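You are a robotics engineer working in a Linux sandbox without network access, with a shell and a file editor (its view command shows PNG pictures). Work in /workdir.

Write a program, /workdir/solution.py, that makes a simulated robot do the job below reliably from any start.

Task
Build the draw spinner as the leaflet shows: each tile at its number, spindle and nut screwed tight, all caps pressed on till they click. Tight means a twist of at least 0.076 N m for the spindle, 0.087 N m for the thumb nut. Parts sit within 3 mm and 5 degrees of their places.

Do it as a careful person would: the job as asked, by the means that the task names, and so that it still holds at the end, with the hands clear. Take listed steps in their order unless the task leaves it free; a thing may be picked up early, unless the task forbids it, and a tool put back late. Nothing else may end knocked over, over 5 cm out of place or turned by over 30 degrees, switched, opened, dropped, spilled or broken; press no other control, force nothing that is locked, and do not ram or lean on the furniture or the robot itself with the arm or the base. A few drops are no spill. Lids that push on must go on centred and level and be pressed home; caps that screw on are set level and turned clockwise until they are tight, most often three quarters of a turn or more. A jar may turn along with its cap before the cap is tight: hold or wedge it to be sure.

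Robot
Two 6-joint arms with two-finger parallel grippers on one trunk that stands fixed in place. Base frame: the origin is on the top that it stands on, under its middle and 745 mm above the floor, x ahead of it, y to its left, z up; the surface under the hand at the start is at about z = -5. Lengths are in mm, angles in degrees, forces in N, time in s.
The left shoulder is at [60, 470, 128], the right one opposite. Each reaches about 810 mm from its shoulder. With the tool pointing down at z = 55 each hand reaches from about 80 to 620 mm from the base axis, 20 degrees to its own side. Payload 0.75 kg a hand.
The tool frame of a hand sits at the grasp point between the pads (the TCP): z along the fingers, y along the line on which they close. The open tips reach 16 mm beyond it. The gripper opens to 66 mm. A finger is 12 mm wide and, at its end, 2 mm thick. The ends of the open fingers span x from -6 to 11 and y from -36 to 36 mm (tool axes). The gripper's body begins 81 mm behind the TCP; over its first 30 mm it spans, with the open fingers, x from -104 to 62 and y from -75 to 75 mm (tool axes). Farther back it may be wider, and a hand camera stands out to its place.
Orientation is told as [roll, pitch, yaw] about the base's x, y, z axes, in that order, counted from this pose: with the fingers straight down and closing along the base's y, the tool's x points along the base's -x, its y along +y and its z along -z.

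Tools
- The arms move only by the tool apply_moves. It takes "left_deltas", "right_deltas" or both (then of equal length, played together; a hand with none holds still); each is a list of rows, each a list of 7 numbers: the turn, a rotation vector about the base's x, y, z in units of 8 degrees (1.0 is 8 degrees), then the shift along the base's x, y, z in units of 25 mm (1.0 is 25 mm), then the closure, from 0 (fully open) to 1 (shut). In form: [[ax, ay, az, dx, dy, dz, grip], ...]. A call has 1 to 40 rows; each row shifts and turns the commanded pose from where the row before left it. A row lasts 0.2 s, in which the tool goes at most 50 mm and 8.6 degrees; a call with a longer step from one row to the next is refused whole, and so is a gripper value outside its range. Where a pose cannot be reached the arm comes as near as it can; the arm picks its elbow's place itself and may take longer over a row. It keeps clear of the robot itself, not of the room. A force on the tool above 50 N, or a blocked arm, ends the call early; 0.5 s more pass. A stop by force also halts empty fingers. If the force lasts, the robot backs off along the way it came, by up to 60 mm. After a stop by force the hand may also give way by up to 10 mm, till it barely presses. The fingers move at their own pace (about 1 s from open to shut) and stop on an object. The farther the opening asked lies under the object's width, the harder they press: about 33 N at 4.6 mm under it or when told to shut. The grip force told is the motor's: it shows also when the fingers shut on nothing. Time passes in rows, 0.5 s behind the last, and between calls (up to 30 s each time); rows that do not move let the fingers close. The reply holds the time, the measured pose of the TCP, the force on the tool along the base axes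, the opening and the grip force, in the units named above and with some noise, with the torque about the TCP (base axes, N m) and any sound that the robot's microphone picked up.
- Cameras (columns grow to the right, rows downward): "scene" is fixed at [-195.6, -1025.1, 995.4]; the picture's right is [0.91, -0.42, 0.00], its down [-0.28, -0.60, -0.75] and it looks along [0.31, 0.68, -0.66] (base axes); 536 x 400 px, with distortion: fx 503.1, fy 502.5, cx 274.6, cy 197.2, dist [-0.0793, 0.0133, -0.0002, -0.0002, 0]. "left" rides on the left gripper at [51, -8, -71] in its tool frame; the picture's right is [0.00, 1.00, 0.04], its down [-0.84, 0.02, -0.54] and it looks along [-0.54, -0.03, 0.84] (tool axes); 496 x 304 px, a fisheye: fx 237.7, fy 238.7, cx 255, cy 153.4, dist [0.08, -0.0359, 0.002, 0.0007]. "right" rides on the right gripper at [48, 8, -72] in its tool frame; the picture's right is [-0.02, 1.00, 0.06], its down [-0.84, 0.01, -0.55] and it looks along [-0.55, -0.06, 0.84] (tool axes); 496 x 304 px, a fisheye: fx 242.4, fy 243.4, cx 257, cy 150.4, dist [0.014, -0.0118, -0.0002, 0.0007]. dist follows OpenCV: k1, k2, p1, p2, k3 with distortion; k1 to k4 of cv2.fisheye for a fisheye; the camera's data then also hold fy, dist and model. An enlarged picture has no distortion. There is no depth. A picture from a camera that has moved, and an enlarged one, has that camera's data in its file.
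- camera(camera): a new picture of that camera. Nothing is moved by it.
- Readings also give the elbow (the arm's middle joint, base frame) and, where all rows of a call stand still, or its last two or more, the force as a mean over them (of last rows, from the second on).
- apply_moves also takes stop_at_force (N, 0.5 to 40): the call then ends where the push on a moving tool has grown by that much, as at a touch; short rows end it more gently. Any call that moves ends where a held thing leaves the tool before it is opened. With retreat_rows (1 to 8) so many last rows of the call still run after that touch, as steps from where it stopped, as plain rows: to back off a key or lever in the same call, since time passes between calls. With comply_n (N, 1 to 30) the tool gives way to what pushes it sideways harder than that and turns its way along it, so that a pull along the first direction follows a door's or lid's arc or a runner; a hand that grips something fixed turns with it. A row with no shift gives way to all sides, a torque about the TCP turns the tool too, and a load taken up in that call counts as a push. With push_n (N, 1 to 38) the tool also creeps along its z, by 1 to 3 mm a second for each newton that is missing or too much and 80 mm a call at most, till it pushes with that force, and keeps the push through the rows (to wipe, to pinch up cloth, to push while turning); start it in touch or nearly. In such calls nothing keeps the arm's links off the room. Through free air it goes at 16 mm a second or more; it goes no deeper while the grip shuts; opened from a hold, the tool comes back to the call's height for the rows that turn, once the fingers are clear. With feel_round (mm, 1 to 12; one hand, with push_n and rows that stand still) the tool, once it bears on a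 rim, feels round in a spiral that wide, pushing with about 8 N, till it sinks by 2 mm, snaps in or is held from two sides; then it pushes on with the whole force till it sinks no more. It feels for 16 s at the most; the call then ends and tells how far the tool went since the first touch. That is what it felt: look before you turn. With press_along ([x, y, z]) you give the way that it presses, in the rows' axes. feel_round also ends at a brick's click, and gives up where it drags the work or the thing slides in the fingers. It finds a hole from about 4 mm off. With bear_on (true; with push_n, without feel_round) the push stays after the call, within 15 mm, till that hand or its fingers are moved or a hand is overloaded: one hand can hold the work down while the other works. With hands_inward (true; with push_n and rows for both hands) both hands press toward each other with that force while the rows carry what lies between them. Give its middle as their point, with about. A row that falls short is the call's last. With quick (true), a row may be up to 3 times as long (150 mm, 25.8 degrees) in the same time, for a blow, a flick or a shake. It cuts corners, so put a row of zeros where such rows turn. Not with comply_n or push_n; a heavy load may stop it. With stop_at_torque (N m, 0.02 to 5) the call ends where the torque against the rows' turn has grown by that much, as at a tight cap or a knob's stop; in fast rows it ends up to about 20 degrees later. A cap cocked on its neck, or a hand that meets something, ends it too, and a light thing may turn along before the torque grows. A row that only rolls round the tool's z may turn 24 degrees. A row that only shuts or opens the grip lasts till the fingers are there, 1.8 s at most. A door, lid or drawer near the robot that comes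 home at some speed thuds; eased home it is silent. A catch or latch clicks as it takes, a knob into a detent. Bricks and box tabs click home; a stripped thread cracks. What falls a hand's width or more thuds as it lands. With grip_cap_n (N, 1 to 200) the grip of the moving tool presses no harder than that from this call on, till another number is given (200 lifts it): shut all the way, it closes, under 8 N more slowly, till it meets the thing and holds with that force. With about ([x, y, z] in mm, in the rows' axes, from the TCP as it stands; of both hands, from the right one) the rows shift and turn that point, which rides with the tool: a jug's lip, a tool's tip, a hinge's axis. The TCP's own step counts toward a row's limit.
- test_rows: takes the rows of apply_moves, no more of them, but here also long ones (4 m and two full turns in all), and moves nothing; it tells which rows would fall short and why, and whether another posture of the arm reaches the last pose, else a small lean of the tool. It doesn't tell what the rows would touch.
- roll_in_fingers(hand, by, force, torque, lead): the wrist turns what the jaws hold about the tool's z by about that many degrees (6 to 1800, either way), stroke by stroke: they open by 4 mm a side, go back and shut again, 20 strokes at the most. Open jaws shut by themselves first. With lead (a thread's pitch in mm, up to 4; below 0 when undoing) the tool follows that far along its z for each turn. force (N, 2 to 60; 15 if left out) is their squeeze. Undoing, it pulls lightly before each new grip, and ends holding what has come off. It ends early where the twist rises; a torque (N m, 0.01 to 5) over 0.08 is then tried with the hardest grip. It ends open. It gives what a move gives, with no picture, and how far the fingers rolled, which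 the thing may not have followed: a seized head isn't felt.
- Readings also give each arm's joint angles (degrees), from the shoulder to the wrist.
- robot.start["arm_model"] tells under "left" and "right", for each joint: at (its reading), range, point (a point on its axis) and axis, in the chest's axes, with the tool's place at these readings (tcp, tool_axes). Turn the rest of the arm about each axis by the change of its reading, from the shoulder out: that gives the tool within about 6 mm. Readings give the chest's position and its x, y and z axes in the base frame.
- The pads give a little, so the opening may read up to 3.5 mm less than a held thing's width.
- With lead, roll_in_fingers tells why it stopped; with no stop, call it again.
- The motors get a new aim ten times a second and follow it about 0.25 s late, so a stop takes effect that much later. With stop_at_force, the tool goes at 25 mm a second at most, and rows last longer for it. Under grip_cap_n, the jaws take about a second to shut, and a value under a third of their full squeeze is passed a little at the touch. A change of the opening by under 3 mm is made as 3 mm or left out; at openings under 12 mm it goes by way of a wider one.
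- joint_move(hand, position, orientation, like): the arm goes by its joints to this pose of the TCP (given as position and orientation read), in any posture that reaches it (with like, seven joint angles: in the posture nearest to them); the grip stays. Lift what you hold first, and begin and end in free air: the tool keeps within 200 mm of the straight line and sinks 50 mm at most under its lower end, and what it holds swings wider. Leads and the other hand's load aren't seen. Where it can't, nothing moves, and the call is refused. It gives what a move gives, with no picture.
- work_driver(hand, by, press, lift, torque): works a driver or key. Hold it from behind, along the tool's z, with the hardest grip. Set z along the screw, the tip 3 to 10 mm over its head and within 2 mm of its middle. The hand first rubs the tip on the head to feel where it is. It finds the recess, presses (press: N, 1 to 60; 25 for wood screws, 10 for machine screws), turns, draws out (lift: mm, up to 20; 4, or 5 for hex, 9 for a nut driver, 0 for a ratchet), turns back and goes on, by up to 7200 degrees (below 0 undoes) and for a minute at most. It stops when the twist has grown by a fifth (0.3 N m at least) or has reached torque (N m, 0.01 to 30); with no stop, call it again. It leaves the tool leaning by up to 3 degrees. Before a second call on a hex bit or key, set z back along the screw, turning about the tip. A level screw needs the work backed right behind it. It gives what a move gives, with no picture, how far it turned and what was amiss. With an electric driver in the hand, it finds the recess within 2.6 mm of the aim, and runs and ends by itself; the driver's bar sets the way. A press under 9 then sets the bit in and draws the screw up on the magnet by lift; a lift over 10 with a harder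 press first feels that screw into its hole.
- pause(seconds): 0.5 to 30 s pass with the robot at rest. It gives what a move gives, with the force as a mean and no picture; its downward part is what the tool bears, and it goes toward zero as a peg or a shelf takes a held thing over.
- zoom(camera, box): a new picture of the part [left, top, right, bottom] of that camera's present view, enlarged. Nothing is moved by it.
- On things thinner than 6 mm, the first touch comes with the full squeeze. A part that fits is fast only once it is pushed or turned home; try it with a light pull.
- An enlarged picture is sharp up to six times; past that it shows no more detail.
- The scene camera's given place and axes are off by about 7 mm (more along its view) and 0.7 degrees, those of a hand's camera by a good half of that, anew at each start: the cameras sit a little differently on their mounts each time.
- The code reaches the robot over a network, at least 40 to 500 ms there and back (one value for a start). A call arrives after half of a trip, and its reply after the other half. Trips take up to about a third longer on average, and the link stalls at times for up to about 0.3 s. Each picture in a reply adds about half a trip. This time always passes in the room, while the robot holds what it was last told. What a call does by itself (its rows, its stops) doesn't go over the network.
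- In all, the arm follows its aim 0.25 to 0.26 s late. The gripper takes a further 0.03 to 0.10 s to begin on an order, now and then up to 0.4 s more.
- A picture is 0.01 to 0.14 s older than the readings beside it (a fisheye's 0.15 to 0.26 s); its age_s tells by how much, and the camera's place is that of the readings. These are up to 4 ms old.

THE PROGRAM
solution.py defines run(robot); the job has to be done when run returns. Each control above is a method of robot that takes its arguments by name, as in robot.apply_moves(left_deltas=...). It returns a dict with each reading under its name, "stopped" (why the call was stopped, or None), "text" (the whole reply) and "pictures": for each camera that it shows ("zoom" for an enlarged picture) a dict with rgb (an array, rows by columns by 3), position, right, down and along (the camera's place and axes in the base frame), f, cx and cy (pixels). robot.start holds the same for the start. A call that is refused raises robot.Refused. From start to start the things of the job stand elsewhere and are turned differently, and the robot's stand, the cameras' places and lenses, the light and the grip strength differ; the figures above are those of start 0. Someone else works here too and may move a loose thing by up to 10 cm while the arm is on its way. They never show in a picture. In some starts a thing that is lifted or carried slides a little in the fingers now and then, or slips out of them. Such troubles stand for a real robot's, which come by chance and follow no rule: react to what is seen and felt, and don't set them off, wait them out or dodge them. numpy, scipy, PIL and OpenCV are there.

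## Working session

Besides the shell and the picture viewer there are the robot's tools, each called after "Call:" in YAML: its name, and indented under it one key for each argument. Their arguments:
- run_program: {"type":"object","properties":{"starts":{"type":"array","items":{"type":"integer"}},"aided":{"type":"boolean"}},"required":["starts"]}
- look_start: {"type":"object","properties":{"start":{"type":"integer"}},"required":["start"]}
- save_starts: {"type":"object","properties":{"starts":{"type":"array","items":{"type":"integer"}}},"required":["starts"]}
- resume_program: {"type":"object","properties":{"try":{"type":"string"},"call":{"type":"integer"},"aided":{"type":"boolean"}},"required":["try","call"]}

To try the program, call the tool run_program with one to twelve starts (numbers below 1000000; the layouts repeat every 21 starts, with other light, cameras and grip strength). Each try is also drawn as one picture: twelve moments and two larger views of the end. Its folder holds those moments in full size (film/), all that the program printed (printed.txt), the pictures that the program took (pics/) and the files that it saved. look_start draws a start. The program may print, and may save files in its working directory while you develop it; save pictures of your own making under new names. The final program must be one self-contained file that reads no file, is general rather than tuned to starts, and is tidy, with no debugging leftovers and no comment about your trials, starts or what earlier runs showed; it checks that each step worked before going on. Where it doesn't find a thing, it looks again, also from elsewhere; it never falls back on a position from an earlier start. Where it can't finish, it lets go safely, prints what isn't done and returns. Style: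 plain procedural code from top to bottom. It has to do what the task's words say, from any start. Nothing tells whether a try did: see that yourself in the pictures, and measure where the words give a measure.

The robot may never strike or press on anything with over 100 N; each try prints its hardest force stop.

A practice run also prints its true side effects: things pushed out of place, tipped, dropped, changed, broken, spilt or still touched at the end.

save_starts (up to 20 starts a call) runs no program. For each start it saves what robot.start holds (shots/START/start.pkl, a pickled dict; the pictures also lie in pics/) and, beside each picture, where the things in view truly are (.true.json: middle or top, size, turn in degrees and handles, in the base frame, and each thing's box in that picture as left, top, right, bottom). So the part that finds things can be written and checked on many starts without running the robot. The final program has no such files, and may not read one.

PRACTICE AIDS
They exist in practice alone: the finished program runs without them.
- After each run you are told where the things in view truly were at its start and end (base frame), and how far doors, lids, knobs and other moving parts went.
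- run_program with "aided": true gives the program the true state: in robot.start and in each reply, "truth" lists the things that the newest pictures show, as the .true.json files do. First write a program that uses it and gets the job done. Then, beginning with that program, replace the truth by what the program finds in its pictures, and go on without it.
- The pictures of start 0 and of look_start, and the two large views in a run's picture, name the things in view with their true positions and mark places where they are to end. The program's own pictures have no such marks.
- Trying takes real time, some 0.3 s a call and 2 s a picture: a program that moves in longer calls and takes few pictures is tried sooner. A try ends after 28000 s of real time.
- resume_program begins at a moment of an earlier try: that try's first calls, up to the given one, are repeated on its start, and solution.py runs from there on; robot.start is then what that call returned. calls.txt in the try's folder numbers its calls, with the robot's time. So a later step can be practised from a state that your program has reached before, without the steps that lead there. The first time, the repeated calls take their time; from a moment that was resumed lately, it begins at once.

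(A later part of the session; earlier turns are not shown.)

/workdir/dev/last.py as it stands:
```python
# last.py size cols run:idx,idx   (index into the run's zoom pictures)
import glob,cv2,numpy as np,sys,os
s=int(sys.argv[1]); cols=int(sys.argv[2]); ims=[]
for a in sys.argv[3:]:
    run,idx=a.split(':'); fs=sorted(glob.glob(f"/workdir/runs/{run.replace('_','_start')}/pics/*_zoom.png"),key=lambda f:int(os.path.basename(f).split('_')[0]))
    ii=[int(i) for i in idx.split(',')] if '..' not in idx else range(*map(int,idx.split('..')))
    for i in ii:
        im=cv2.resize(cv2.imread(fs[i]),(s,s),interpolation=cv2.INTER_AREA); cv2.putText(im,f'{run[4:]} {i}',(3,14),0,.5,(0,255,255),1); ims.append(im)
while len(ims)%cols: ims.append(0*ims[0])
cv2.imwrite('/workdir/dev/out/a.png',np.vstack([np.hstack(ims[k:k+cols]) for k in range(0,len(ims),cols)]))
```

Call:
run_program:
  starts: [700004,700005,700006,700007,700008,700009,700010,700011,700012,700013,700014,700015]

```text
start 700004: the program ran to its end; ended at 1518 s after 942 calls; force stops 0; side effects: none; picture: runs/047_start700004/film.png
truly, at the start (base frame, mm): yellow team tile middle [461.0, 167.0, 3.0], turned -120.0 degrees; green team tile middle [354.0, 173.0, 3.0], turned 78.0 degrees; red team tile middle [389.0, 299.0, 3.0], turned 136.0 degrees; blue team tile middle [527.0, -269.0, 3.0], turned -29.0 degrees; purple team tile middle [84.0, 195.0, 3.0], turned 161.0 degrees; ball bearing middle [269.0, -321.0, 1.0], turned -32.0 degrees; spinner arrow middle [261.0, 323.0, 6.0], turned -7.0 degrees; white spacer middle [45.0, -308.0, 1.0], turned 116.0 degrees; brass stud cap middle [226.0, -198.0, 2.0], turned 61.0 degrees; brass stud cap middle [296.0, -465.0, 2.0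], turned 64.0 degrees; brass stud cap middle [50.0, -243.0, 2.0], turned -18.0 degrees; brass stud cap middle [174.0, -306.0, 2.0], turned -117.0 degrees; brass stud cap middle [78.0, -131.0, 2.0], turned 58.0 degrees; spindle middle [281.0, -253.0, 40.0], turned -76.0 degrees; thumb nut middle [326.0, -239.0, 2.0], turned -89.0 degrees; green end cap middle [219.0, -417.0, 4.0], turned 83.0 degrees
truly, at the end (base frame, mm): yellow team tile middle [275.0, -45.0, 28.0], turned -100.0 degrees; green team tile middle [331.0, 9.0, 28.0], turned -172.0 degrees; red team tile middle [398.0, -28.0, 28.0], turned 115.0 degrees; blue team tile middle [384.0, -106.0, 28.0], turned 43.0 degrees; purple team tile middle [308.0, -115.0, 28.0], turned -29.0 degrees; ball bearing middle [339.0, -58.0, 50.0], turned -28.0 degrees; spinner arrow middle [345.0, -64.0, 65.0], turned -47.0 degrees; brass stud cap middle [328.0, 22.0, 42.0], turned -156.0 degrees; brass stud cap middle [411.0, -23.0, 42.0], turned -122.0 degrees; brass stud cap middle [394.0, -115.0, 42.0], turned -63.0 degrees; brass stud cap middle [301.0, -128.0, 42.0], turned 155.0 degrees; brass stud cap middle [260.0, -43.0, 42.0], turned 78.0 degrees; spindle middle [339.0, -57.0, 65.0], turned 95.0 degrees; thumb nut middle [339.0, -57.0, 92.0], turned 72.0 degrees; green end cap middle [339.0, -57.0, 108.0], turned 12.0 degrees; spinner base middle [339.0, -57.0, 19.0], turned -100.0 degrees
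The spinner is built.

start 700005: the program ran to its end; ended at 1909 s after 1028 calls; force stops 0; side effects: none; picture: runs/047_start700005/film.png
truly, at the start (base frame, mm): yellow team tile middle [459.0, 317.0, 7.0], turned 1.0 degrees; green team tile middle [519.0, 111.0, 7.0], turned -90.0 degrees; red team tile middle [173.0, 348.0, 7.0], turned 133.0 degrees; blue team tile middle [164.0, 109.0, 7.0], turned -2.0 degrees; purple team tile middle [451.0, -417.0, 7.0], turned -35.0 degrees; ball bearing middle [211.0, -380.0, 5.0], turned 90.0 degrees; spinner arrow middle [417.0, 174.0, 10.0], turned -134.0 degrees; white spacer middle [320.0, -295.0, 5.0], turned 101.0 degrees; brass stud cap middle [237.0, -212.0, 7.0], turned 174.0 degrees; brass stud cap middle [198.0, -281.0, 7.0], turned -30.0 degrees; brass stud cap middle [441.0, -207.0, 7.0], turned 6.0 degrees; brass stud cap middle [132.0, -333.0, 7.0], turned -172.0 degrees; brass stud cap middle [186.0, -58.0, 7.0], turned 15.0 degrees; spindle middle [370.0, -238.0, 10.0], turned 10.0 degrees; thumb nut middle [442.0, -520.0, 6.0], turned -128.0 degrees; green end cap middle [197.0, -425.0, 8.0], turned 1.0 degrees
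truly, at the end (base frame, mm): yellow team tile middle [285.0, -106.0, 32.0], turned -69.0 degrees; green team tile middle [304.0, -31.0, 32.0], turned -140.0 degrees; red team tile middle [381.0, -26.0, 32.0], turned 148.0 degrees; blue team tile middle [409.0, -98.0, 32.0], turned 75.0 degrees; purple team tile middle [350.0, -148.0, 32.0], turned 3.0 degrees; ball bearing middle [346.0, -81.0, 54.0], turned 66.0 degrees; spinner arrow middle [354.0, -84.0, 69.0], turned -15.0 degrees; white spacer middle [346.0, -81.0, 84.0], turned 122.0 degrees; brass stud cap middle [295.0, -20.0, 46.0], turned 168.0 degrees; brass stud cap middle [423.0, -102.0, 46.0], turned -30.0 degrees; brass stud cap middle [389.0, -14.0, 46.0], turned 3.0 degrees; brass stud cap middle [351.0, -161.0, 46.0], turned 120.0 degrees; brass stud cap middle [271.0, -110.0, 47.0], turned 5.0 degrees; spindle middle [346.0, -81.0, 69.0], turned 145.0 degrees; thumb nut middle [346.0, -81.0, 96.0], turned 101.0 degrees; green end cap middle [346.0, -81.0, 113.0], turned 173.0 degrees
176 s: the tile is no longer where it was
The spinner is built.

start 700006: the program ran to its end; ended at 1599 s after 994 calls; force stops 0; side effects: none; picture: runs/047_start700006/film.png
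truly, at the start (base frame, mm): yellow team tile middle [309.0, 367.0, -2.0], turned -102.0 degrees; green team tile middle [183.0, 349.0, -2.0], turned -114.0 degrees; red team tile middle [293.0, 200.0, -2.0], turned 100.0 degrees; blue team tile middle [439.0, -266.0, -2.0], turned -63.0 degrees; purple team tile middle [383.0, 250.0, -2.0], turned -76.0 degrees; ball bearing middle [203.0, -347.0, -4.0], turned 50.0 degrees; spinner arrow middle [21.0, 144.0, 1.0], turned 41.0 degrees; white spacer middle [415.0, -109.0, -4.0], turned -135.0 degrees; brass stud cap middle [79.0, -137.0, -3.0], turned 82.0 degrees; brass stud cap middle [86.0, -178.0, -3.0], turned -120.0 degrees; brass stud cap middle [122.0, -225.0, -3.0], turned 11.0 degrees; brass stud cap middle [253.0, -272.0, -3.0], turned 17.0 degrees; brass stud cap middle [316.0, -388.0, -3.0], turned 106.0 degrees; spindle middle [320.0, -209.0, 0.0], turned -148.0 degrees; thumb nut middle [114.0, 17.0, -3.0], turned 139.0 degrees; green end cap middle [205.0, -425.0, -1.0], turned -46.0 degrees
truly, at the end (base frame, mm): yellow team tile middle [209.0, -35.0, 23.0], turned -77.0 degrees; green team tile middle [239.0, 38.0, 23.0], turned -149.0 degrees; red team tile middle [316.0, 30.0, 23.0], turned 139.0 degrees; blue team tile middle [333.0, -46.0, 23.0], turned 67.0 degrees; purple team tile middle [266.0, -85.0, 23.0], turned -5.0 degrees; ball bearing middle [272.0, -20.0, 45.0], turned 153.0 degrees; spinner arrow middle [280.0, -23.0, 60.0], turned -24.0 degrees; white spacer middle [273.0, -20.0, 75.0], turned -75.0 degrees; brass stud cap middle [232.0, 49.0, 37.0], turned -127.0 degrees; brass stud cap middle [195.0, -37.0, 37.0], turned -136.0 degrees; brass stud cap middle [265.0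, -100.0, 37.0], turned -10.0 degrees; brass stud cap middle [326.0, 40.0, 37.0], turned -68.0 degrees; brass stud cap middle [346.0, -51.0, 37.0], turned 144.0 degrees; spindle middle [273.0, -20.0, 60.0], turned 97.0 degrees; thumb nut middle [273.0, -20.0, 87.0], turned -144.0 degrees; green end cap middle [273.0, -20.0, 103.0], turned 113.0 degrees
284 s: the tile is no longer where it was
The spinner is built.

start 700007: the program ran to its end; ended at 1602 s after 919 calls; force stops 0; side effects: none; picture: runs/047_start700007/film.png
truly, at the start (base frame, mm): yellow team tile middle [153.0, -234.0, 4.0], turned -86.0 degrees; green team tile middle [241.0, 243.0, 4.0], turned 66.0 degrees; red team tile middle [456.0, 458.0, 4.0], turned -165.0 degrees; blue team tile middle [115.0, 185.0, 4.0], turned 5.0 degrees; purple team tile middle [413.0, 215.0, 4.0], turned 48.0 degrees; ball bearing middle [427.0, -184.0, 2.0], turned -151.0 degrees; spinner arrow middle [54.0, 293.0, 7.0], turned 26.0 degrees; white spacer middle [329.0, -438.0, 2.0], turned 49.0 degrees; brass stud cap middle [105.0, -132.0, 4.0], turned 144.0 degrees; brass stud cap middle [376.0, -291.0, 4.0], turned 11.0 degrees; brass stud cap middle [301.0, -473.0, 4.0], turned -26.0 degrees; brass stud cap middle [337.0, -246.0, 4.0], turned -53.0 degrees; brass stud cap middle [454.0, -240.0, 4.0], turned -94.0 degrees; spindle middle [500.0, -149.0, 41.0], turned -65.0 degrees; thumb nut middle [419.0, -277.0, 3.0], turned -85.0 degrees; green end cap middle [302.0, -368.0, 6.0], turned -155.0 degrees
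truly, at the end (base frame, mm): yellow team tile middle [278.0, 1.0, 29.0], turned -80.0 degrees; green team tile middle [313.0, 71.0, 29.0], turned -152.0 degrees; red team tile middle [389.0, 60.0, 29.0], turned 136.0 degrees; blue team tile middle [403.0, -18.0, 29.0], turned 64.0 degrees; purple team tile middle [334.0, -54.0, 29.0], turned -8.0 degrees; ball bearing middle [343.0, 12.0, 51.0], turned -141.0 degrees; spinner arrow middle [352.0, 8.0, 66.0], turned -26.0 degrees; white spacer middle [343.0, 12.0, 81.0], turned -105.0 degrees; brass stud cap middle [306.0, 83.0, 43.0], turned -159.0 degrees; brass stud cap middle [264.0, -2.0, 43.0], turned 51.0 degrees; brass stud cap middle [332.0, -67.0, 43.0], turned 41.0 degrees; brass stud cap middle [415.0, -23.0, 43.0], turned -37.0 degrees; brass stud cap middle [399.0, 69.0, 43.0], turned 116.0 degrees; spindle middle [343.0, 12.0, 66.0], turned 48.0 degrees; thumb nut middle [343.0, 12.0, 93.0], turned 94.0 degrees; green end cap middle [343.0, 12.0, 110.0], turned 33.0 degrees
The spinner is built.

start 700008: the program ran to its end; ended at 1608 s after 979 calls; force stops 0; side effects: none; picture: runs/047_start700008/film.png
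truly, at the start (base frame, mm): yellow team tile middle [215.0, 405.0, 3.0], turned 107.0 degrees; green team tile middle [453.0, 236.0, 3.0], turned -20.0 degrees; red team tile middle [229.0, 245.0, 3.0], turned -148.0 degrees; blue team tile middle [357.0, 233.0, 3.0], turned 89.0 degrees; purple team tile middle [418.0, 378.0, 3.0], turned -153.0 degrees; ball bearing middle [243.0, -347.0, 1.0], turned 44.0 degrees; spinner arrow middle [566.0, -355.0, 6.0], turned -103.0 degrees; white spacer middle [268.0, -154.0, 1.0], turned 24.0 degrees; brass stud cap middle [374.0, -376.0, 2.0], turned -6.0 degrees; brass stud cap middle [166.0, -169.0, 2.0], turned -87.0 degrees; brass stud cap middle [250.0, -223.0, 2.0], turned -121.0 degrees; brass stud cap middle [373.0, -464.0, 2.0], turned -73.0 degrees; brass stud cap middle [171.0, -338.0, 2.0], turned -107.0 degrees; spindle middle [365.0, -191.0, 5.0], turned -29.0 degrees; thumb nut middle [462.0, -233.0, 2.0], turned 14.0 degrees; green end cap middle [350.0, -272.0, 4.0], turned 136.0 degrees
truly, at the end (base frame, mm): yellow team tile middle [279.0, -3.0, 28.0], turned -76.0 degrees; green team tile middle [309.0, 68.0, 28.0], turned -148.0 degrees; red team tile middle [386.0, 63.0, 28.0], turned 140.0 degrees; blue team tile middle [404.0, -11.0, 28.0], turned 68.0 degrees; purple team tile middle [339.0, -54.0, 28.0], turned -4.0 degrees; ball bearing middle [343.0, 13.0, 50.0], turned -78.0 degrees; spinner arrow middle [352.0, 10.0, 65.0], turned -22.0 degrees; white spacer middle [343.0, 13.0, 80.0], turned 8.0 degrees; brass stud cap middle [301.0, 81.0, 42.0], turned -34.0 degrees; brass stud cap middle [395.0, 74.0, 42.0], turned -66.0 degrees; brass stud cap middle [417.0, -17.0, 42.0],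 turned -143.0 degrees; brass stud cap middle [266.0, -6.0, 42.0], turned -9.0 degrees; brass stud cap middle [338.0, -67.0, 42.0], turned 172.0 degrees; spindle middle [343.0, 13.0, 65.0], turned 63.0 degrees; thumb nut middle [343.0, 13.0, 92.0], turned -148.0 degrees; green end cap middle [343.0, 13.0, 108.0], turned 149.0 degrees
The spinner is built.

start 700009: the program ran to its end; ended at 1939 s after 1124 calls; force stops 0; side effects: none; picture: runs/047_start700009/film.png
truly, at the start (base frame, mm): yellow team tile middle [239.0, 247.0, 5.0], turned 8.0 degrees; green team tile middle [498.0, 398.0, 5.0], turned 95.0 degrees; red team tile middle [482.0, 248.0, 5.0], turned -13.0 degrees; blue team tile middle [295.0, 362.0, 5.0], turned -27.0 degrees; purple team tile middle [362.0, 205.0, 5.0], turned -113.0 degrees; ball bearing middle [246.0, -399.0, 3.0], turned -132.0 degrees; spinner arrow middle [422.0, -398.0, 8.0], turned 164.0 degrees; white spacer middle [435.0, -459.0, 3.0], turned 17.0 degrees; brass stud cap middle [302.0, -306.0, 5.0], turned -97.0 degrees; brass stud cap middle [292.0, -273.0, 5.0], turned 27.0 degrees; brass stud cap middle [197.0, -250.0, 5.0], turned 43.0 degrees; brass stud cap middle [342.0, -259.0, 5.0], turned -171.0 degrees; brass stud cap middle [301.0, -417.0, 5.0], turned -92.0 degrees; spindle middle [429.0, -292.0, 8.0], turned -78.0 degrees; thumb nut middle [329.0, -221.0, 4.0], turned -88.0 degrees; green end cap middle [204.0, -407.0, 7.0], turned 17.0 degrees
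truly, at the end (base frame, mm): yellow team tile middle [305.0, -73.0, 30.0], turned -39.0 degrees; green team tile middle [283.0, 2.0, 30.0], turned -111.0 degrees; red team tile middle [349.0, 43.0, 30.0], turned 177.0 degrees; blue team tile middle [409.0, -5.0, 30.0], turned 105.0 degrees; purple team tile middle [382.0, -77.0, 30.0], turned 33.0 degrees; ball bearing middle [346.0, -22.0, 52.0], turned 149.0 degrees; spinner arrow middle [355.0, -19.0, 67.0], turned 15.0 degrees; white spacer middle [346.0, -22.0, 82.0], turned -143.0 degrees; brass stud cap middle [271.0, 6.0, 44.0], turned -72.0 degrees; brass stud cap middle [295.0, -85.0, 44.0], turned 3.0 degrees; brass stud cap middle [423.0, -1.0, 44.0], turned 117.0 degrees; brass stud cap middle [349.0, 58.0, 44.0], turned -160.0 degrees; brass stud cap middle [389.0, -89.0, 44.0], turned -51.0 degrees; spindle middle [345.0, -22.0, 67.0], turned -90.0 degrees; thumb nut middle [345.0, -22.0, 95.0], turned 73.0 degrees; green end cap middle [345.0, -22.0, 111.0], turned -72.0 degrees
181 s: the left arm was stopped: stopped in row 1 (left hand): the held thing left the tool; the commanded pose is now the measured one
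The spinner is built.

start 700010: the program ran to its end; ended at 1741 s after 1079 calls; force stops 0; side effects: none; picture: runs/047_start700010/film.png
truly, at the start (base frame, mm): yellow team tile middle [326.0, 254.0, 6.0], turned -119.0 degrees; green team tile middle [121.0, 210.0, 6.0], turned -65.0 degrees; red team tile middle [475.0, 407.0, 6.0], turned 69.0 degrees; blue team tile middle [342.0, 362.0, 6.0], turned 175.0 degrees; purple team tile middle [445.0, 260.0, 6.0], turned 61.0 degrees; ball bearing middle [362.0, -260.0, 4.0], turned 5.0 degrees; spinner arrow middle [384.0, -380.0, 9.0], turned 55.0 degrees; white spacer middle [97.0, -140.0, 4.0], turned -138.0 degrees; brass stud cap middle [307.0, -314.0, 5.0], turned 163.0 degrees; brass stud cap middle [83.0, -53.0, 5.0], turned -165.0 degrees; brass stud cap middle [115.0, -265.0, 5.0], turned 111.0 degrees; brass stud cap middle [146.0, -317.0, 5.0], turned -47.0 degrees; brass stud cap middle [245.0, -286.0, 5.0], turned 94.0 degrees; spindle middle [371.0, -170.0, 8.0], turned 53.0 degrees; thumb nut middle [180.0, -278.0, 5.0], turned -115.0 degrees; green end cap middle [290.0, -198.0, 7.0], turned -93.0 degrees
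truly, at the end (base frame, mm): yellow team tile middle [286.0, 60.0, 31.0], turned -76.0 degrees; green team tile middle [315.0, 132.0, 31.0], turned -148.0 degrees; red team tile middle [392.0, 127.0, 31.0], turned 140.0 degrees; blue team tile middle [411.0, 51.0, 31.0], turned 68.0 degrees; purple team tile middle [345.0, 10.0, 31.0], turned -4.0 degrees; ball bearing middle [349.0, 76.0, 53.0], turned 18.0 degrees; spinner arrow middle [358.0, 72.0, 68.0], turned -23.0 degrees; white spacer middle [350.0, 76.0, 83.0], turned -49.0 degrees; brass stud cap middle [272.0, 57.0, 46.0], turned -47.0 degrees; brass stud cap middle [307.0, 144.0, 45.0], turned 46.0 degrees; brass stud cap middle [401.0, 137.0, 45.0], turned 146.0 degrees; brass stud cap middle [344.0, -4.0, 45.0], turned 159.0 degrees; brass stud cap middle [424.0, 45.0, 45.0], turned 12.0 degrees; spindle middle [349.0, 76.0, 68.0], turned 107.0 degrees; thumb nut middle [349.0, 76.0, 95.0], turned 89.0 degrees; green end cap middle [349.0, 76.0, 111.0], turned -50.0 degrees
The spinner is built.

start 700011: the program ran to its end; ended at 1894 s after 942 calls; force stops 0; side effects: none; picture: runs/047_start700011/film.png
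truly, at the start (base frame, mm): yellow team tile middle [426.0, 387.0, 2.0], turned 10.0 degrees; green team tile middle [293.0, 146.0, 2.0], turned 112.0 degrees; red team tile middle [497.0, 265.0, 2.0], turned -172.0 degrees; blue team tile middle [168.0, 310.0, 2.0], turned 36.0 degrees; purple team tile middle [135.0, 107.0, 2.0], turned -99.0 degrees; ball bearing middle [423.0, -333.0, 0.0], turned -151.0 degrees; spinner arrow middle [518.0, -342.0, 5.0], turned -107.0 degrees; white spacer middle [524.0, -142.0, 0.0], turned -100.0 degrees; brass stud cap middle [363.0, -339.0, 2.0], turned -3.0 degrees; brass stud cap middle [325.0, -235.0, 2.0], turned 158.0 degrees; brass stud cap middle [344.0, -440.0, 2.0], turned -67.0 degrees; brass stud cap middle [476.0, -189.0, 2.0], turned -117.0 degrees; brass stud cap middle [250.0, -389.0, 2.0], turned -46.0 degrees; spindle middle [399.0, -251.0, 5.0], turned -164.0 degrees; thumb nut middle [219.0, -308.0, 1.0], turned 102.0 degrees; green end cap middle [228.0, -259.0, 4.0], turned 111.0 degrees
truly, at the end (base frame, mm): yellow team tile middle [300.0, -63.0, 27.0], turned -86.0 degrees; green team tile middle [341.0, 3.0, 27.0], turned -158.0 degrees; red team tile middle [416.0, -17.0, 27.0], turned 130.0 degrees; blue team tile middle [421.0, -94.0, 27.0], turned 58.0 degrees; purple team tile middle [349.0, -123.0, 27.0], turned -14.0 degrees; ball bearing middle [365.0, -59.0, 49.0], turned -117.0 degrees; spinner arrow middle [374.0, -64.0, 64.0], turned -32.0 degrees; brass stud cap middle [336.0, 16.0, 41.0], turned 79.0 degrees; brass stud cap middle [286.0, -64.0, 41.0], turned 178.0 degrees; brass stud cap middle [434.0, -101.0, 41.0], turned -25.0 degrees; brass stud cap middle [427.0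, -7.0, 41.0], turned -136.0 degrees; brass stud cap middle [346.0, -136.0, 41.0], turned -16.0 degrees; spindle middle [366.0, -59.0, 64.0], turned 105.0 degrees; thumb nut middle [366.0, -59.0, 91.0], turned -42.0 degrees; green end cap middle [366.0, -59.0, 108.0], turned 129.0 degrees; spinner base middle [366.0, -59.0, 19.0], turned -86.0 degrees
The spinner is built.

start 700012: the program ran to its end; ended at 1770 s after 1054 calls; force stops 0; side effects: none; picture: runs/047_start700012/film.png
truly, at the start (base frame, mm): yellow team tile middle [429.0, 261.0, 7.0], turned 43.0 degrees; green team tile middle [154.0, 98.0, 7.0], turned 121.0 degrees; red team tile middle [458.0, 152.0, 7.0], turned -86.0 degrees; blue team tile middle [126.0, 308.0, 7.0], turned 45.0 degrees; purple team tile middle [471.0, -551.0, 7.0], turned -36.0 degrees; ball bearing middle [188.0, -524.0, 5.0], turned -55.0 degrees; spinner arrow middle [345.0, 133.0, 10.0], turned -103.0 degrees; white spacer middle [280.0, -372.0, 5.0], turned 112.0 degrees; brass stud cap middle [217.0, -318.0, 6.0], turned 91.0 degrees; brass stud cap middle [289.0, -296.0, 6.0], turned -71.0 degrees; brass stud cap middle [552.0, -348.0, 6.0], turned -67.0 degrees; brass stud cap middle [240.0, -396.0, 6.0], turned 82.0 degrees; brass stud cap middle [487.0, -245.0, 6.0], turned 6.0 degrees; spindle middle [407.0, -266.0, 9.0], turned -165.0 degrees; thumb nut middle [328.0, -360.0, 6.0], turned -96.0 degrees; green end cap middle [181.0, -369.0, 8.0], turned -50.0 degrees
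truly, at the end (base frame, mm): yellow team tile middle [283.0, -174.0, 32.0], turned -47.0 degrees; green team tile middle [274.0, -96.0, 32.0], turned -119.0 degrees; red team tile middle [344.0, -64.0, 32.0], turned 169.0 degrees; blue team tile middle [397.0, -120.0, 32.0], turned 97.0 degrees; purple team tile middle [359.0, -188.0, 32.0], turned 25.0 degrees; ball bearing middle [331.0, -128.0, 54.0], turned -68.0 degrees; spinner arrow middle [340.0, -127.0, 69.0], turned 7.0 degrees; white spacer middle [331.0, -128.0, 84.0], turned 155.0 degrees; brass stud cap middle [411.0, -118.0, 46.0], turned 113.0 degrees; brass stud cap middle [273.0, -183.0, 46.0], turned -58.0 degrees; brass stud cap middle [346.0, -50.0, 46.0], turned 62.0 degrees; brass stud cap middle [365.0, -201.0, 46.0], turned 107.0 degrees; brass stud cap middle [261.0, -89.0, 46.0], turned -22.0 degrees; spindle middle [331.0, -128.0, 69.0], turned 114.0 degrees; thumb nut middle [331.0, -128.0, 96.0], turned 101.0 degrees; green end cap middle [331.0, -128.0, 112.0], turned -69.0 degrees
160 s: the tile is no longer where it was
The spinner is built.

start 700013: the program ran to its end; ended at 1617 s after 946 calls; force stops 0; side effects: none; picture: runs/047_start700013/film.png
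truly, at the start (base frame, mm): yellow team tile middle [376.0, 359.0, 1.0], turned 163.0 degrees; green team tile middle [142.0, 308.0, 1.0], turned -179.0 degrees; red team tile middle [466.0, 163.0, 1.0], turned -122.0 degrees; blue team tile middle [560.0, -367.0, 1.0], turned -120.0 degrees; purple team tile middle [349.0, 214.0, 1.0], turned -81.0 degrees; ball bearing middle [247.0, -323.0, -1.0], turned -89.0 degrees; spinner arrow middle [235.0, 183.0, 4.0], turned -98.0 degrees; white spacer middle [140.0, -273.0, -1.0], turned -94.0 degrees; brass stud cap middle [313.0, -234.0, 0.0], turned 123.0 degrees; brass stud cap middle [362.0, -477.0, 0.0], turned -88.0 degrees; brass stud cap middle [291.0, -269.0, 0.0], turned -170.0 degrees; brass stud cap middle [287.0, -405.0, 0.0], turned -65.0 degrees; brass stud cap middle [466.0, -57.0, 0.0], turned 171.0 degrees; spindle middle [378.0, -260.0, 3.0], turned -37.0 degrees; thumb nut middle [394.0, -373.0, 0.0], turned -73.0 degrees; green end cap middle [306.0, -346.0, 2.0], turned 155.0 degrees
truly, at the end (base frame, mm): yellow team tile middle [258.0, -56.0, 26.0], turned -91.0 degrees; green team tile middle [303.0, 7.0, 26.0], turned -163.0 degrees; red team tile middle [377.0, -18.0, 26.0], turned 125.0 degrees; blue team tile middle [376.0, -95.0, 26.0], turned 53.0 degrees; purple team tile middle [302.0, -119.0, 26.0], turned -19.0 degrees; ball bearing middle [323.0, -56.0, 48.0], turned 75.0 degrees; spinner arrow middle [330.0, -61.0, 63.0], turned -37.0 degrees; brass stud cap middle [389.0, -10.0, 40.0], turned 68.0 degrees; brass stud cap middle [300.0, 20.0, 40.0], turned 80.0 degrees; brass stud cap middle [243.0, -55.0, 40.0], turned -141.0 degrees; brass stud cap middle [388.0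, -104.0, 40.0], turned -12.0 degrees; brass stud cap middle [298.0, -132.0, 40.0], turned -119.0 degrees; spindle middle [323.0, -56.0, 63.0], turned 142.0 degrees; thumb nut middle [323.0, -56.0, 90.0], turned 133.0 degrees; green end cap middle [323.0, -56.0, 106.0], turned -175.0 degrees; spinner base middle [323.0, -56.0, 17.0], turned -91.0 degrees
The spinner is built.

start 700014: the program ran to its end; ended at 1892 s after 988 calls; force stops 0; side effects: none; picture: runs/047_start700014/film.png
truly, at the start (base frame, mm): yellow team tile middle [147.0, 90.0, 2.0], turned 39.0 degrees; green team tile middle [396.0, 376.0, 2.0], turned -73.0 degrees; red team tile middle [175.0, 331.0, 2.0], turned 67.0 degrees; blue team tile middle [498.0, 120.0, 2.0], turned 101.0 degrees; purple team tile middle [380.0, -400.0, 2.0], turned 46.0 degrees; ball bearing middle [245.0, -357.0, 0.0], turned 1.0 degrees; spinner arrow middle [327.0, 145.0, 5.0], turned -46.0 degrees; white spacer middle [115.0, -235.0, 0.0], turned -53.0 degrees; brass stud cap middle [110.0, -132.0, 2.0], turned -93.0 degrees; brass stud cap middle [202.0, -231.0, 2.0], turned -72.0 degrees; brass stud cap middle [171.0, -223.0, 2.0], turned 29.0 degrees; brass stud cap middle [60.0, -315.0, 2.0], turned -143.0 degrees; brass stud cap middle [362.0, -521.0, 2.0], turned -67.0 degrees; spindle middle [418.0, -234.0, 39.0], turned -88.0 degrees; thumb nut middle [360.0, -258.0, 1.0], turned -113.0 degrees; green end cap middle [196.0, -460.0, 4.0], turned 166.0 degrees
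truly, at the end (base frame, mm): yellow team tile middle [273.0, -94.0, 27.0], turned -90.0 degrees; green team tile middle [319.0, -31.0, 27.0], turned -162.0 degrees; red team tile middle [393.0, -55.0, 27.0], turned 126.0 degrees; blue team tile middle [393.0, -132.0, 27.0], turned 54.0 degrees; purple team tile middle [319.0, -157.0, 27.0], turned -18.0 degrees; ball bearing middle [339.0, -93.0, 49.0], turned -85.0 degrees; spinner arrow middle [347.0, -99.0, 64.0], turned -36.0 degrees; brass stud cap middle [315.0, -18.0, 41.0], turned -105.0 degrees; brass stud cap middle [404.0, -47.0, 41.0], turned 84.0 degrees; brass stud cap middle [404.0, -141.0, 41.0], turned 39.0 degrees; brass stud cap middle [315.0, -170.0, 41.0], turned -40.0 degrees; brass stud cap middle [260.0, -94.0, 41.0], turned -6.0 degrees; spindle middle [340.0, -94.0, 64.0], turned 38.0 degrees; thumb nut middle [340.0, -94.0, 92.0], turned 31.0 degrees; green end cap middle [340.0, -94.0, 108.0], turned 138.0 degrees; leaflet middle [575.0, -174.0, 128.0], turned -96.0 degrees
The spinner is built.

start 700015: the program ran to its end; ended at 1947 s after 1044 calls; force stops 0; side effects: none; picture: runs/047_start700015/film.png
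truly, at the start (base frame, mm): yellow team tile middle [342.0, 265.0, -2.0], turned 100.0 degrees; green team tile middle [245.0, 246.0, -2.0], turned -180.0 degrees; red team tile middle [495.0, -266.0, -2.0], turned 66.0 degrees; blue team tile middle [416.0, 294.0, -2.0], turned -65.0 degrees; purple team tile middle [249.0, 417.0, -2.0], turned 43.0 degrees; ball bearing middle [302.0, -277.0, -4.0], turned 18.0 degrees; spinner arrow middle [416.0, 473.0, 1.0], turned 135.0 degrees; white spacer middle [208.0, -197.0, -4.0], turned -20.0 degrees; brass stud cap middle [147.0, 57.0, -2.0], turned 8.0 degrees; brass stud cap middle [296.0, -335.0, -2.0], turned 117.0 degrees; brass stud cap middle [262.0, -129.0, -2.0], turned -142.0 degrees; brass stud cap middle [283.0, -234.0, -2.0], turned -63.0 degrees; brass stud cap middle [392.0, -215.0, -2.0], turned 69.0 degrees; spindle middle [394.0, -100.0, 1.0], turned -11.0 degrees; thumb nut middle [70.0, -198.0, -3.0], turned 179.0 degrees; green end cap middle [105.0, -329.0, 0.0], turned -24.0 degrees
truly, at the end (base frame, mm): yellow team tile middle [242.0, 73.0, 23.0], turned -91.0 degrees; green team tile middle [289.0, 135.0, 23.0], turned -163.0 degrees; red team tile middle [362.0, 109.0, 23.0], turned 125.0 degrees; blue team tile middle [361.0, 31.0, 23.0], turned 53.0 degrees; purple team tile middle [286.0, 9.0, 23.0], turned -19.0 degrees; ball bearing middle [308.0, 71.0, 45.0], turned 107.0 degrees; spinner arrow middle [315.0, 66.0, 60.0], turned -38.0 degrees; white spacer middle [308.0, 71.0, 75.0], turned -110.0 degrees; brass stud cap middle [228.0, 73.0, 37.0], turned 8.0 degrees; brass stud cap middle [282.0, -4.0, 37.0], turned 157.0 degrees; brass stud cap middle [285.0, 148.0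, 37.0], turned -110.0 degrees; brass stud cap middle [372.0, 23.0, 37.0], turned -41.0 degrees; brass stud cap middle [374.0, 117.0, 37.0], turned 118.0 degrees; spindle middle [308.0, 71.0, 60.0], turned 96.0 degrees; thumb nut middle [308.0, 71.0, 88.0], turned -22.0 degrees; green end cap middle [308.0, 71.0, 104.0], turned 126.0 degrees
The spinner is built.
```

```bash
cd /workdir && python3 dev/last.py 190 8 047_700004:-13,-12,-11,-10,-9,-7,-6,-2 047_700011:-13,-12,-11,-10,-9,-7,-6,-2 047_700013:-13,-12,-11,-10,-9,-7,-6,-2 047_700014:-13,-12,-11,-10,-9,-7,-6,-2
```

```text
(no output)
```

View /workdir/dev/out/a.png

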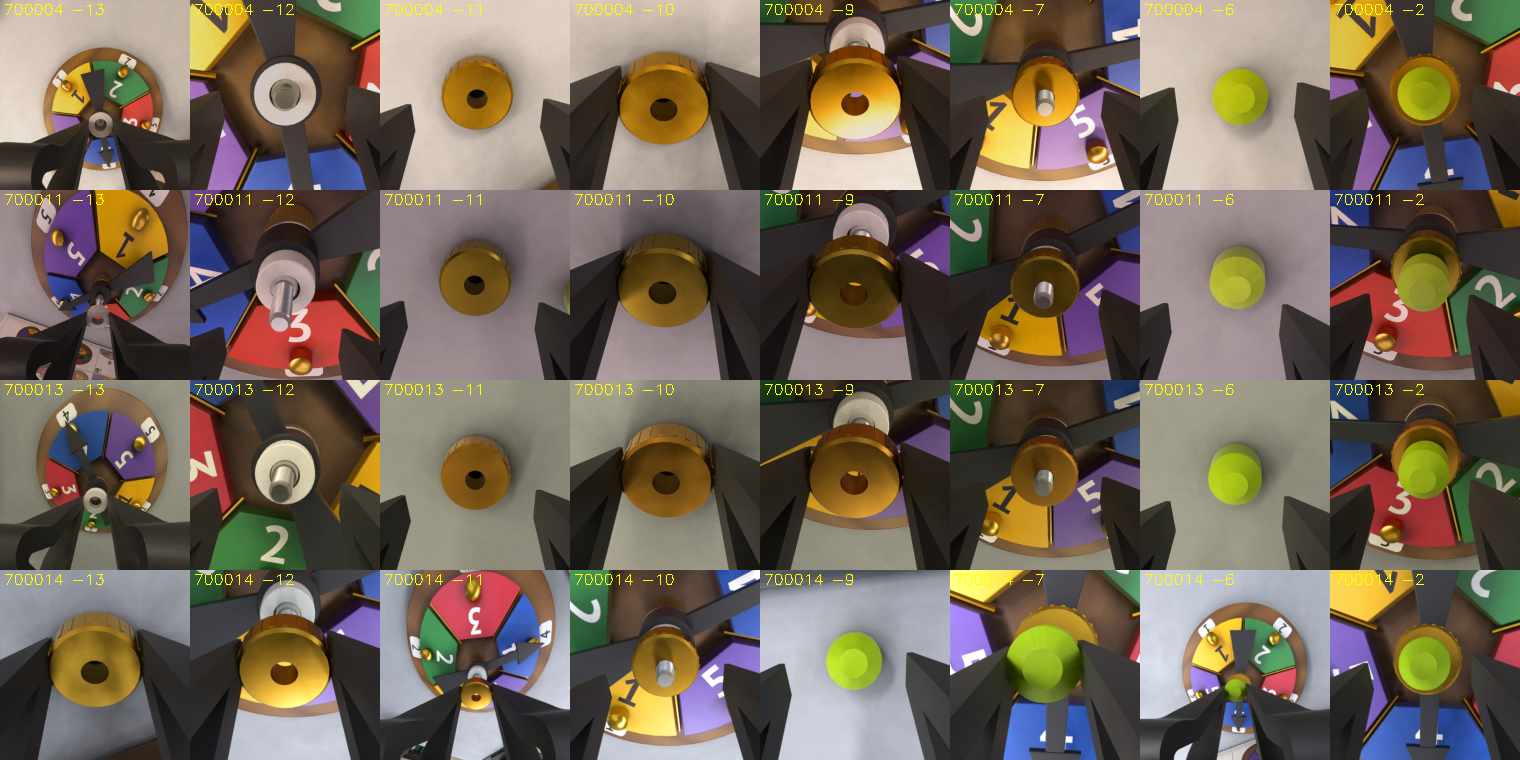

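View /workdir/runs/047_start700014/film.png

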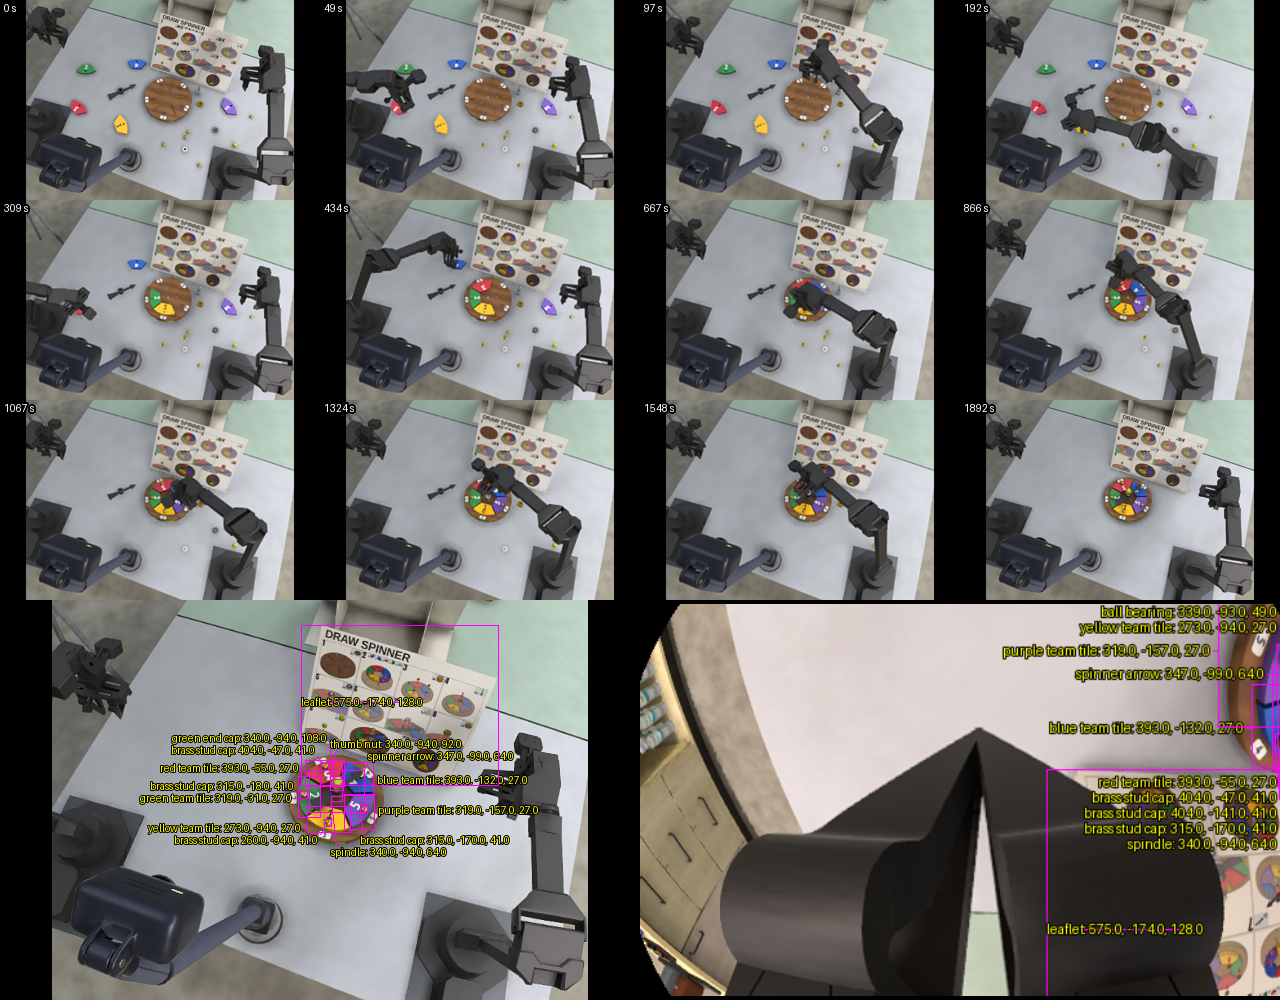

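```bash
cd /workdir && ls runs/047_start700014/film; python3 - <<'E'
import cv2,glob,numpy as np
fs=sorted(glob.glob('runs/047_start700014/film/*.png'))
print(fs)
a=[cv2.imread(f) for f in fs]
print([x.shape for x in a])
cv2.imwrite('dev/out/b.png',np.hstack([a[10],a[11],cv2.addWeighted(a[0],.5,a[11],.5,0)]))
E
python3 dev/last.py 260 6 047_700014:-12..0; tail -150 runs/047_start700014/calls.txt | grep -v apply_moves; grep -l leaflet shots/0/pics/*.true.json
```

```text
00_0s.png
01_49s.png
02_97s.png
03_192s.png
04_309s.png
05_434s.png
06_667s.png
07_866s.png
08_1067s.png
09_1324s.png
10_1548s.png
11_1892s.png
['runs/047_start700014/film/00_0s.png', 'runs/047_start700014/film/01_49s.png', 'runs/047_start700014/film/02_97s.png', 'runs/047_start700014/film/03_192s.png', 'runs/047_start700014/film/04_309s.png', 'runs/047_start700014/film/05_434s.png', 'runs/047_start700014/film/06_667s.png', 'runs/047_start700014/film/07_866s.png', 'runs/047_start700014/film/08_1067s.png', 'runs/047_start700014/film/09_1324s.png', 'runs/047_start700014/film/10_1548s.png', 'runs/047_start700014/film/11_1892s.png']
[(400, 640, 3), (400, 640, 3), (400, 640, 3), (400, 640, 3), (400, 640, 3), (400, 640, 3), (400, 640, 3), (400, 640, 3), (400, 640, 3), (400, 640, 3), (400, 640, 3), (400, 640, 3)]
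840 1554.6 s zoom
844 1561.6 s joint_move
845 1561.9 s zoom
853 1574.8 s zoom
858 1586.6 s joint_move
859 1587.0 s zoom
860 1587.6 s zoom
907 1742.4 s joint_move
915 1755.2 s zoom
919 1771.4 s joint_move
920 1771.7 s zoom
934 1790.6 s zoom
939 1801.0 s joint_move
940 1801.3 s zoom
941 1801.9 s zoom
950 1818.7 s zoom
953 1823.0 s joint_move
954 1823.3 s zoom
955 1823.9 s zoom
967 1844.5 s zoom
970 1853.3 s joint_move
971 1853.7 s zoom
```

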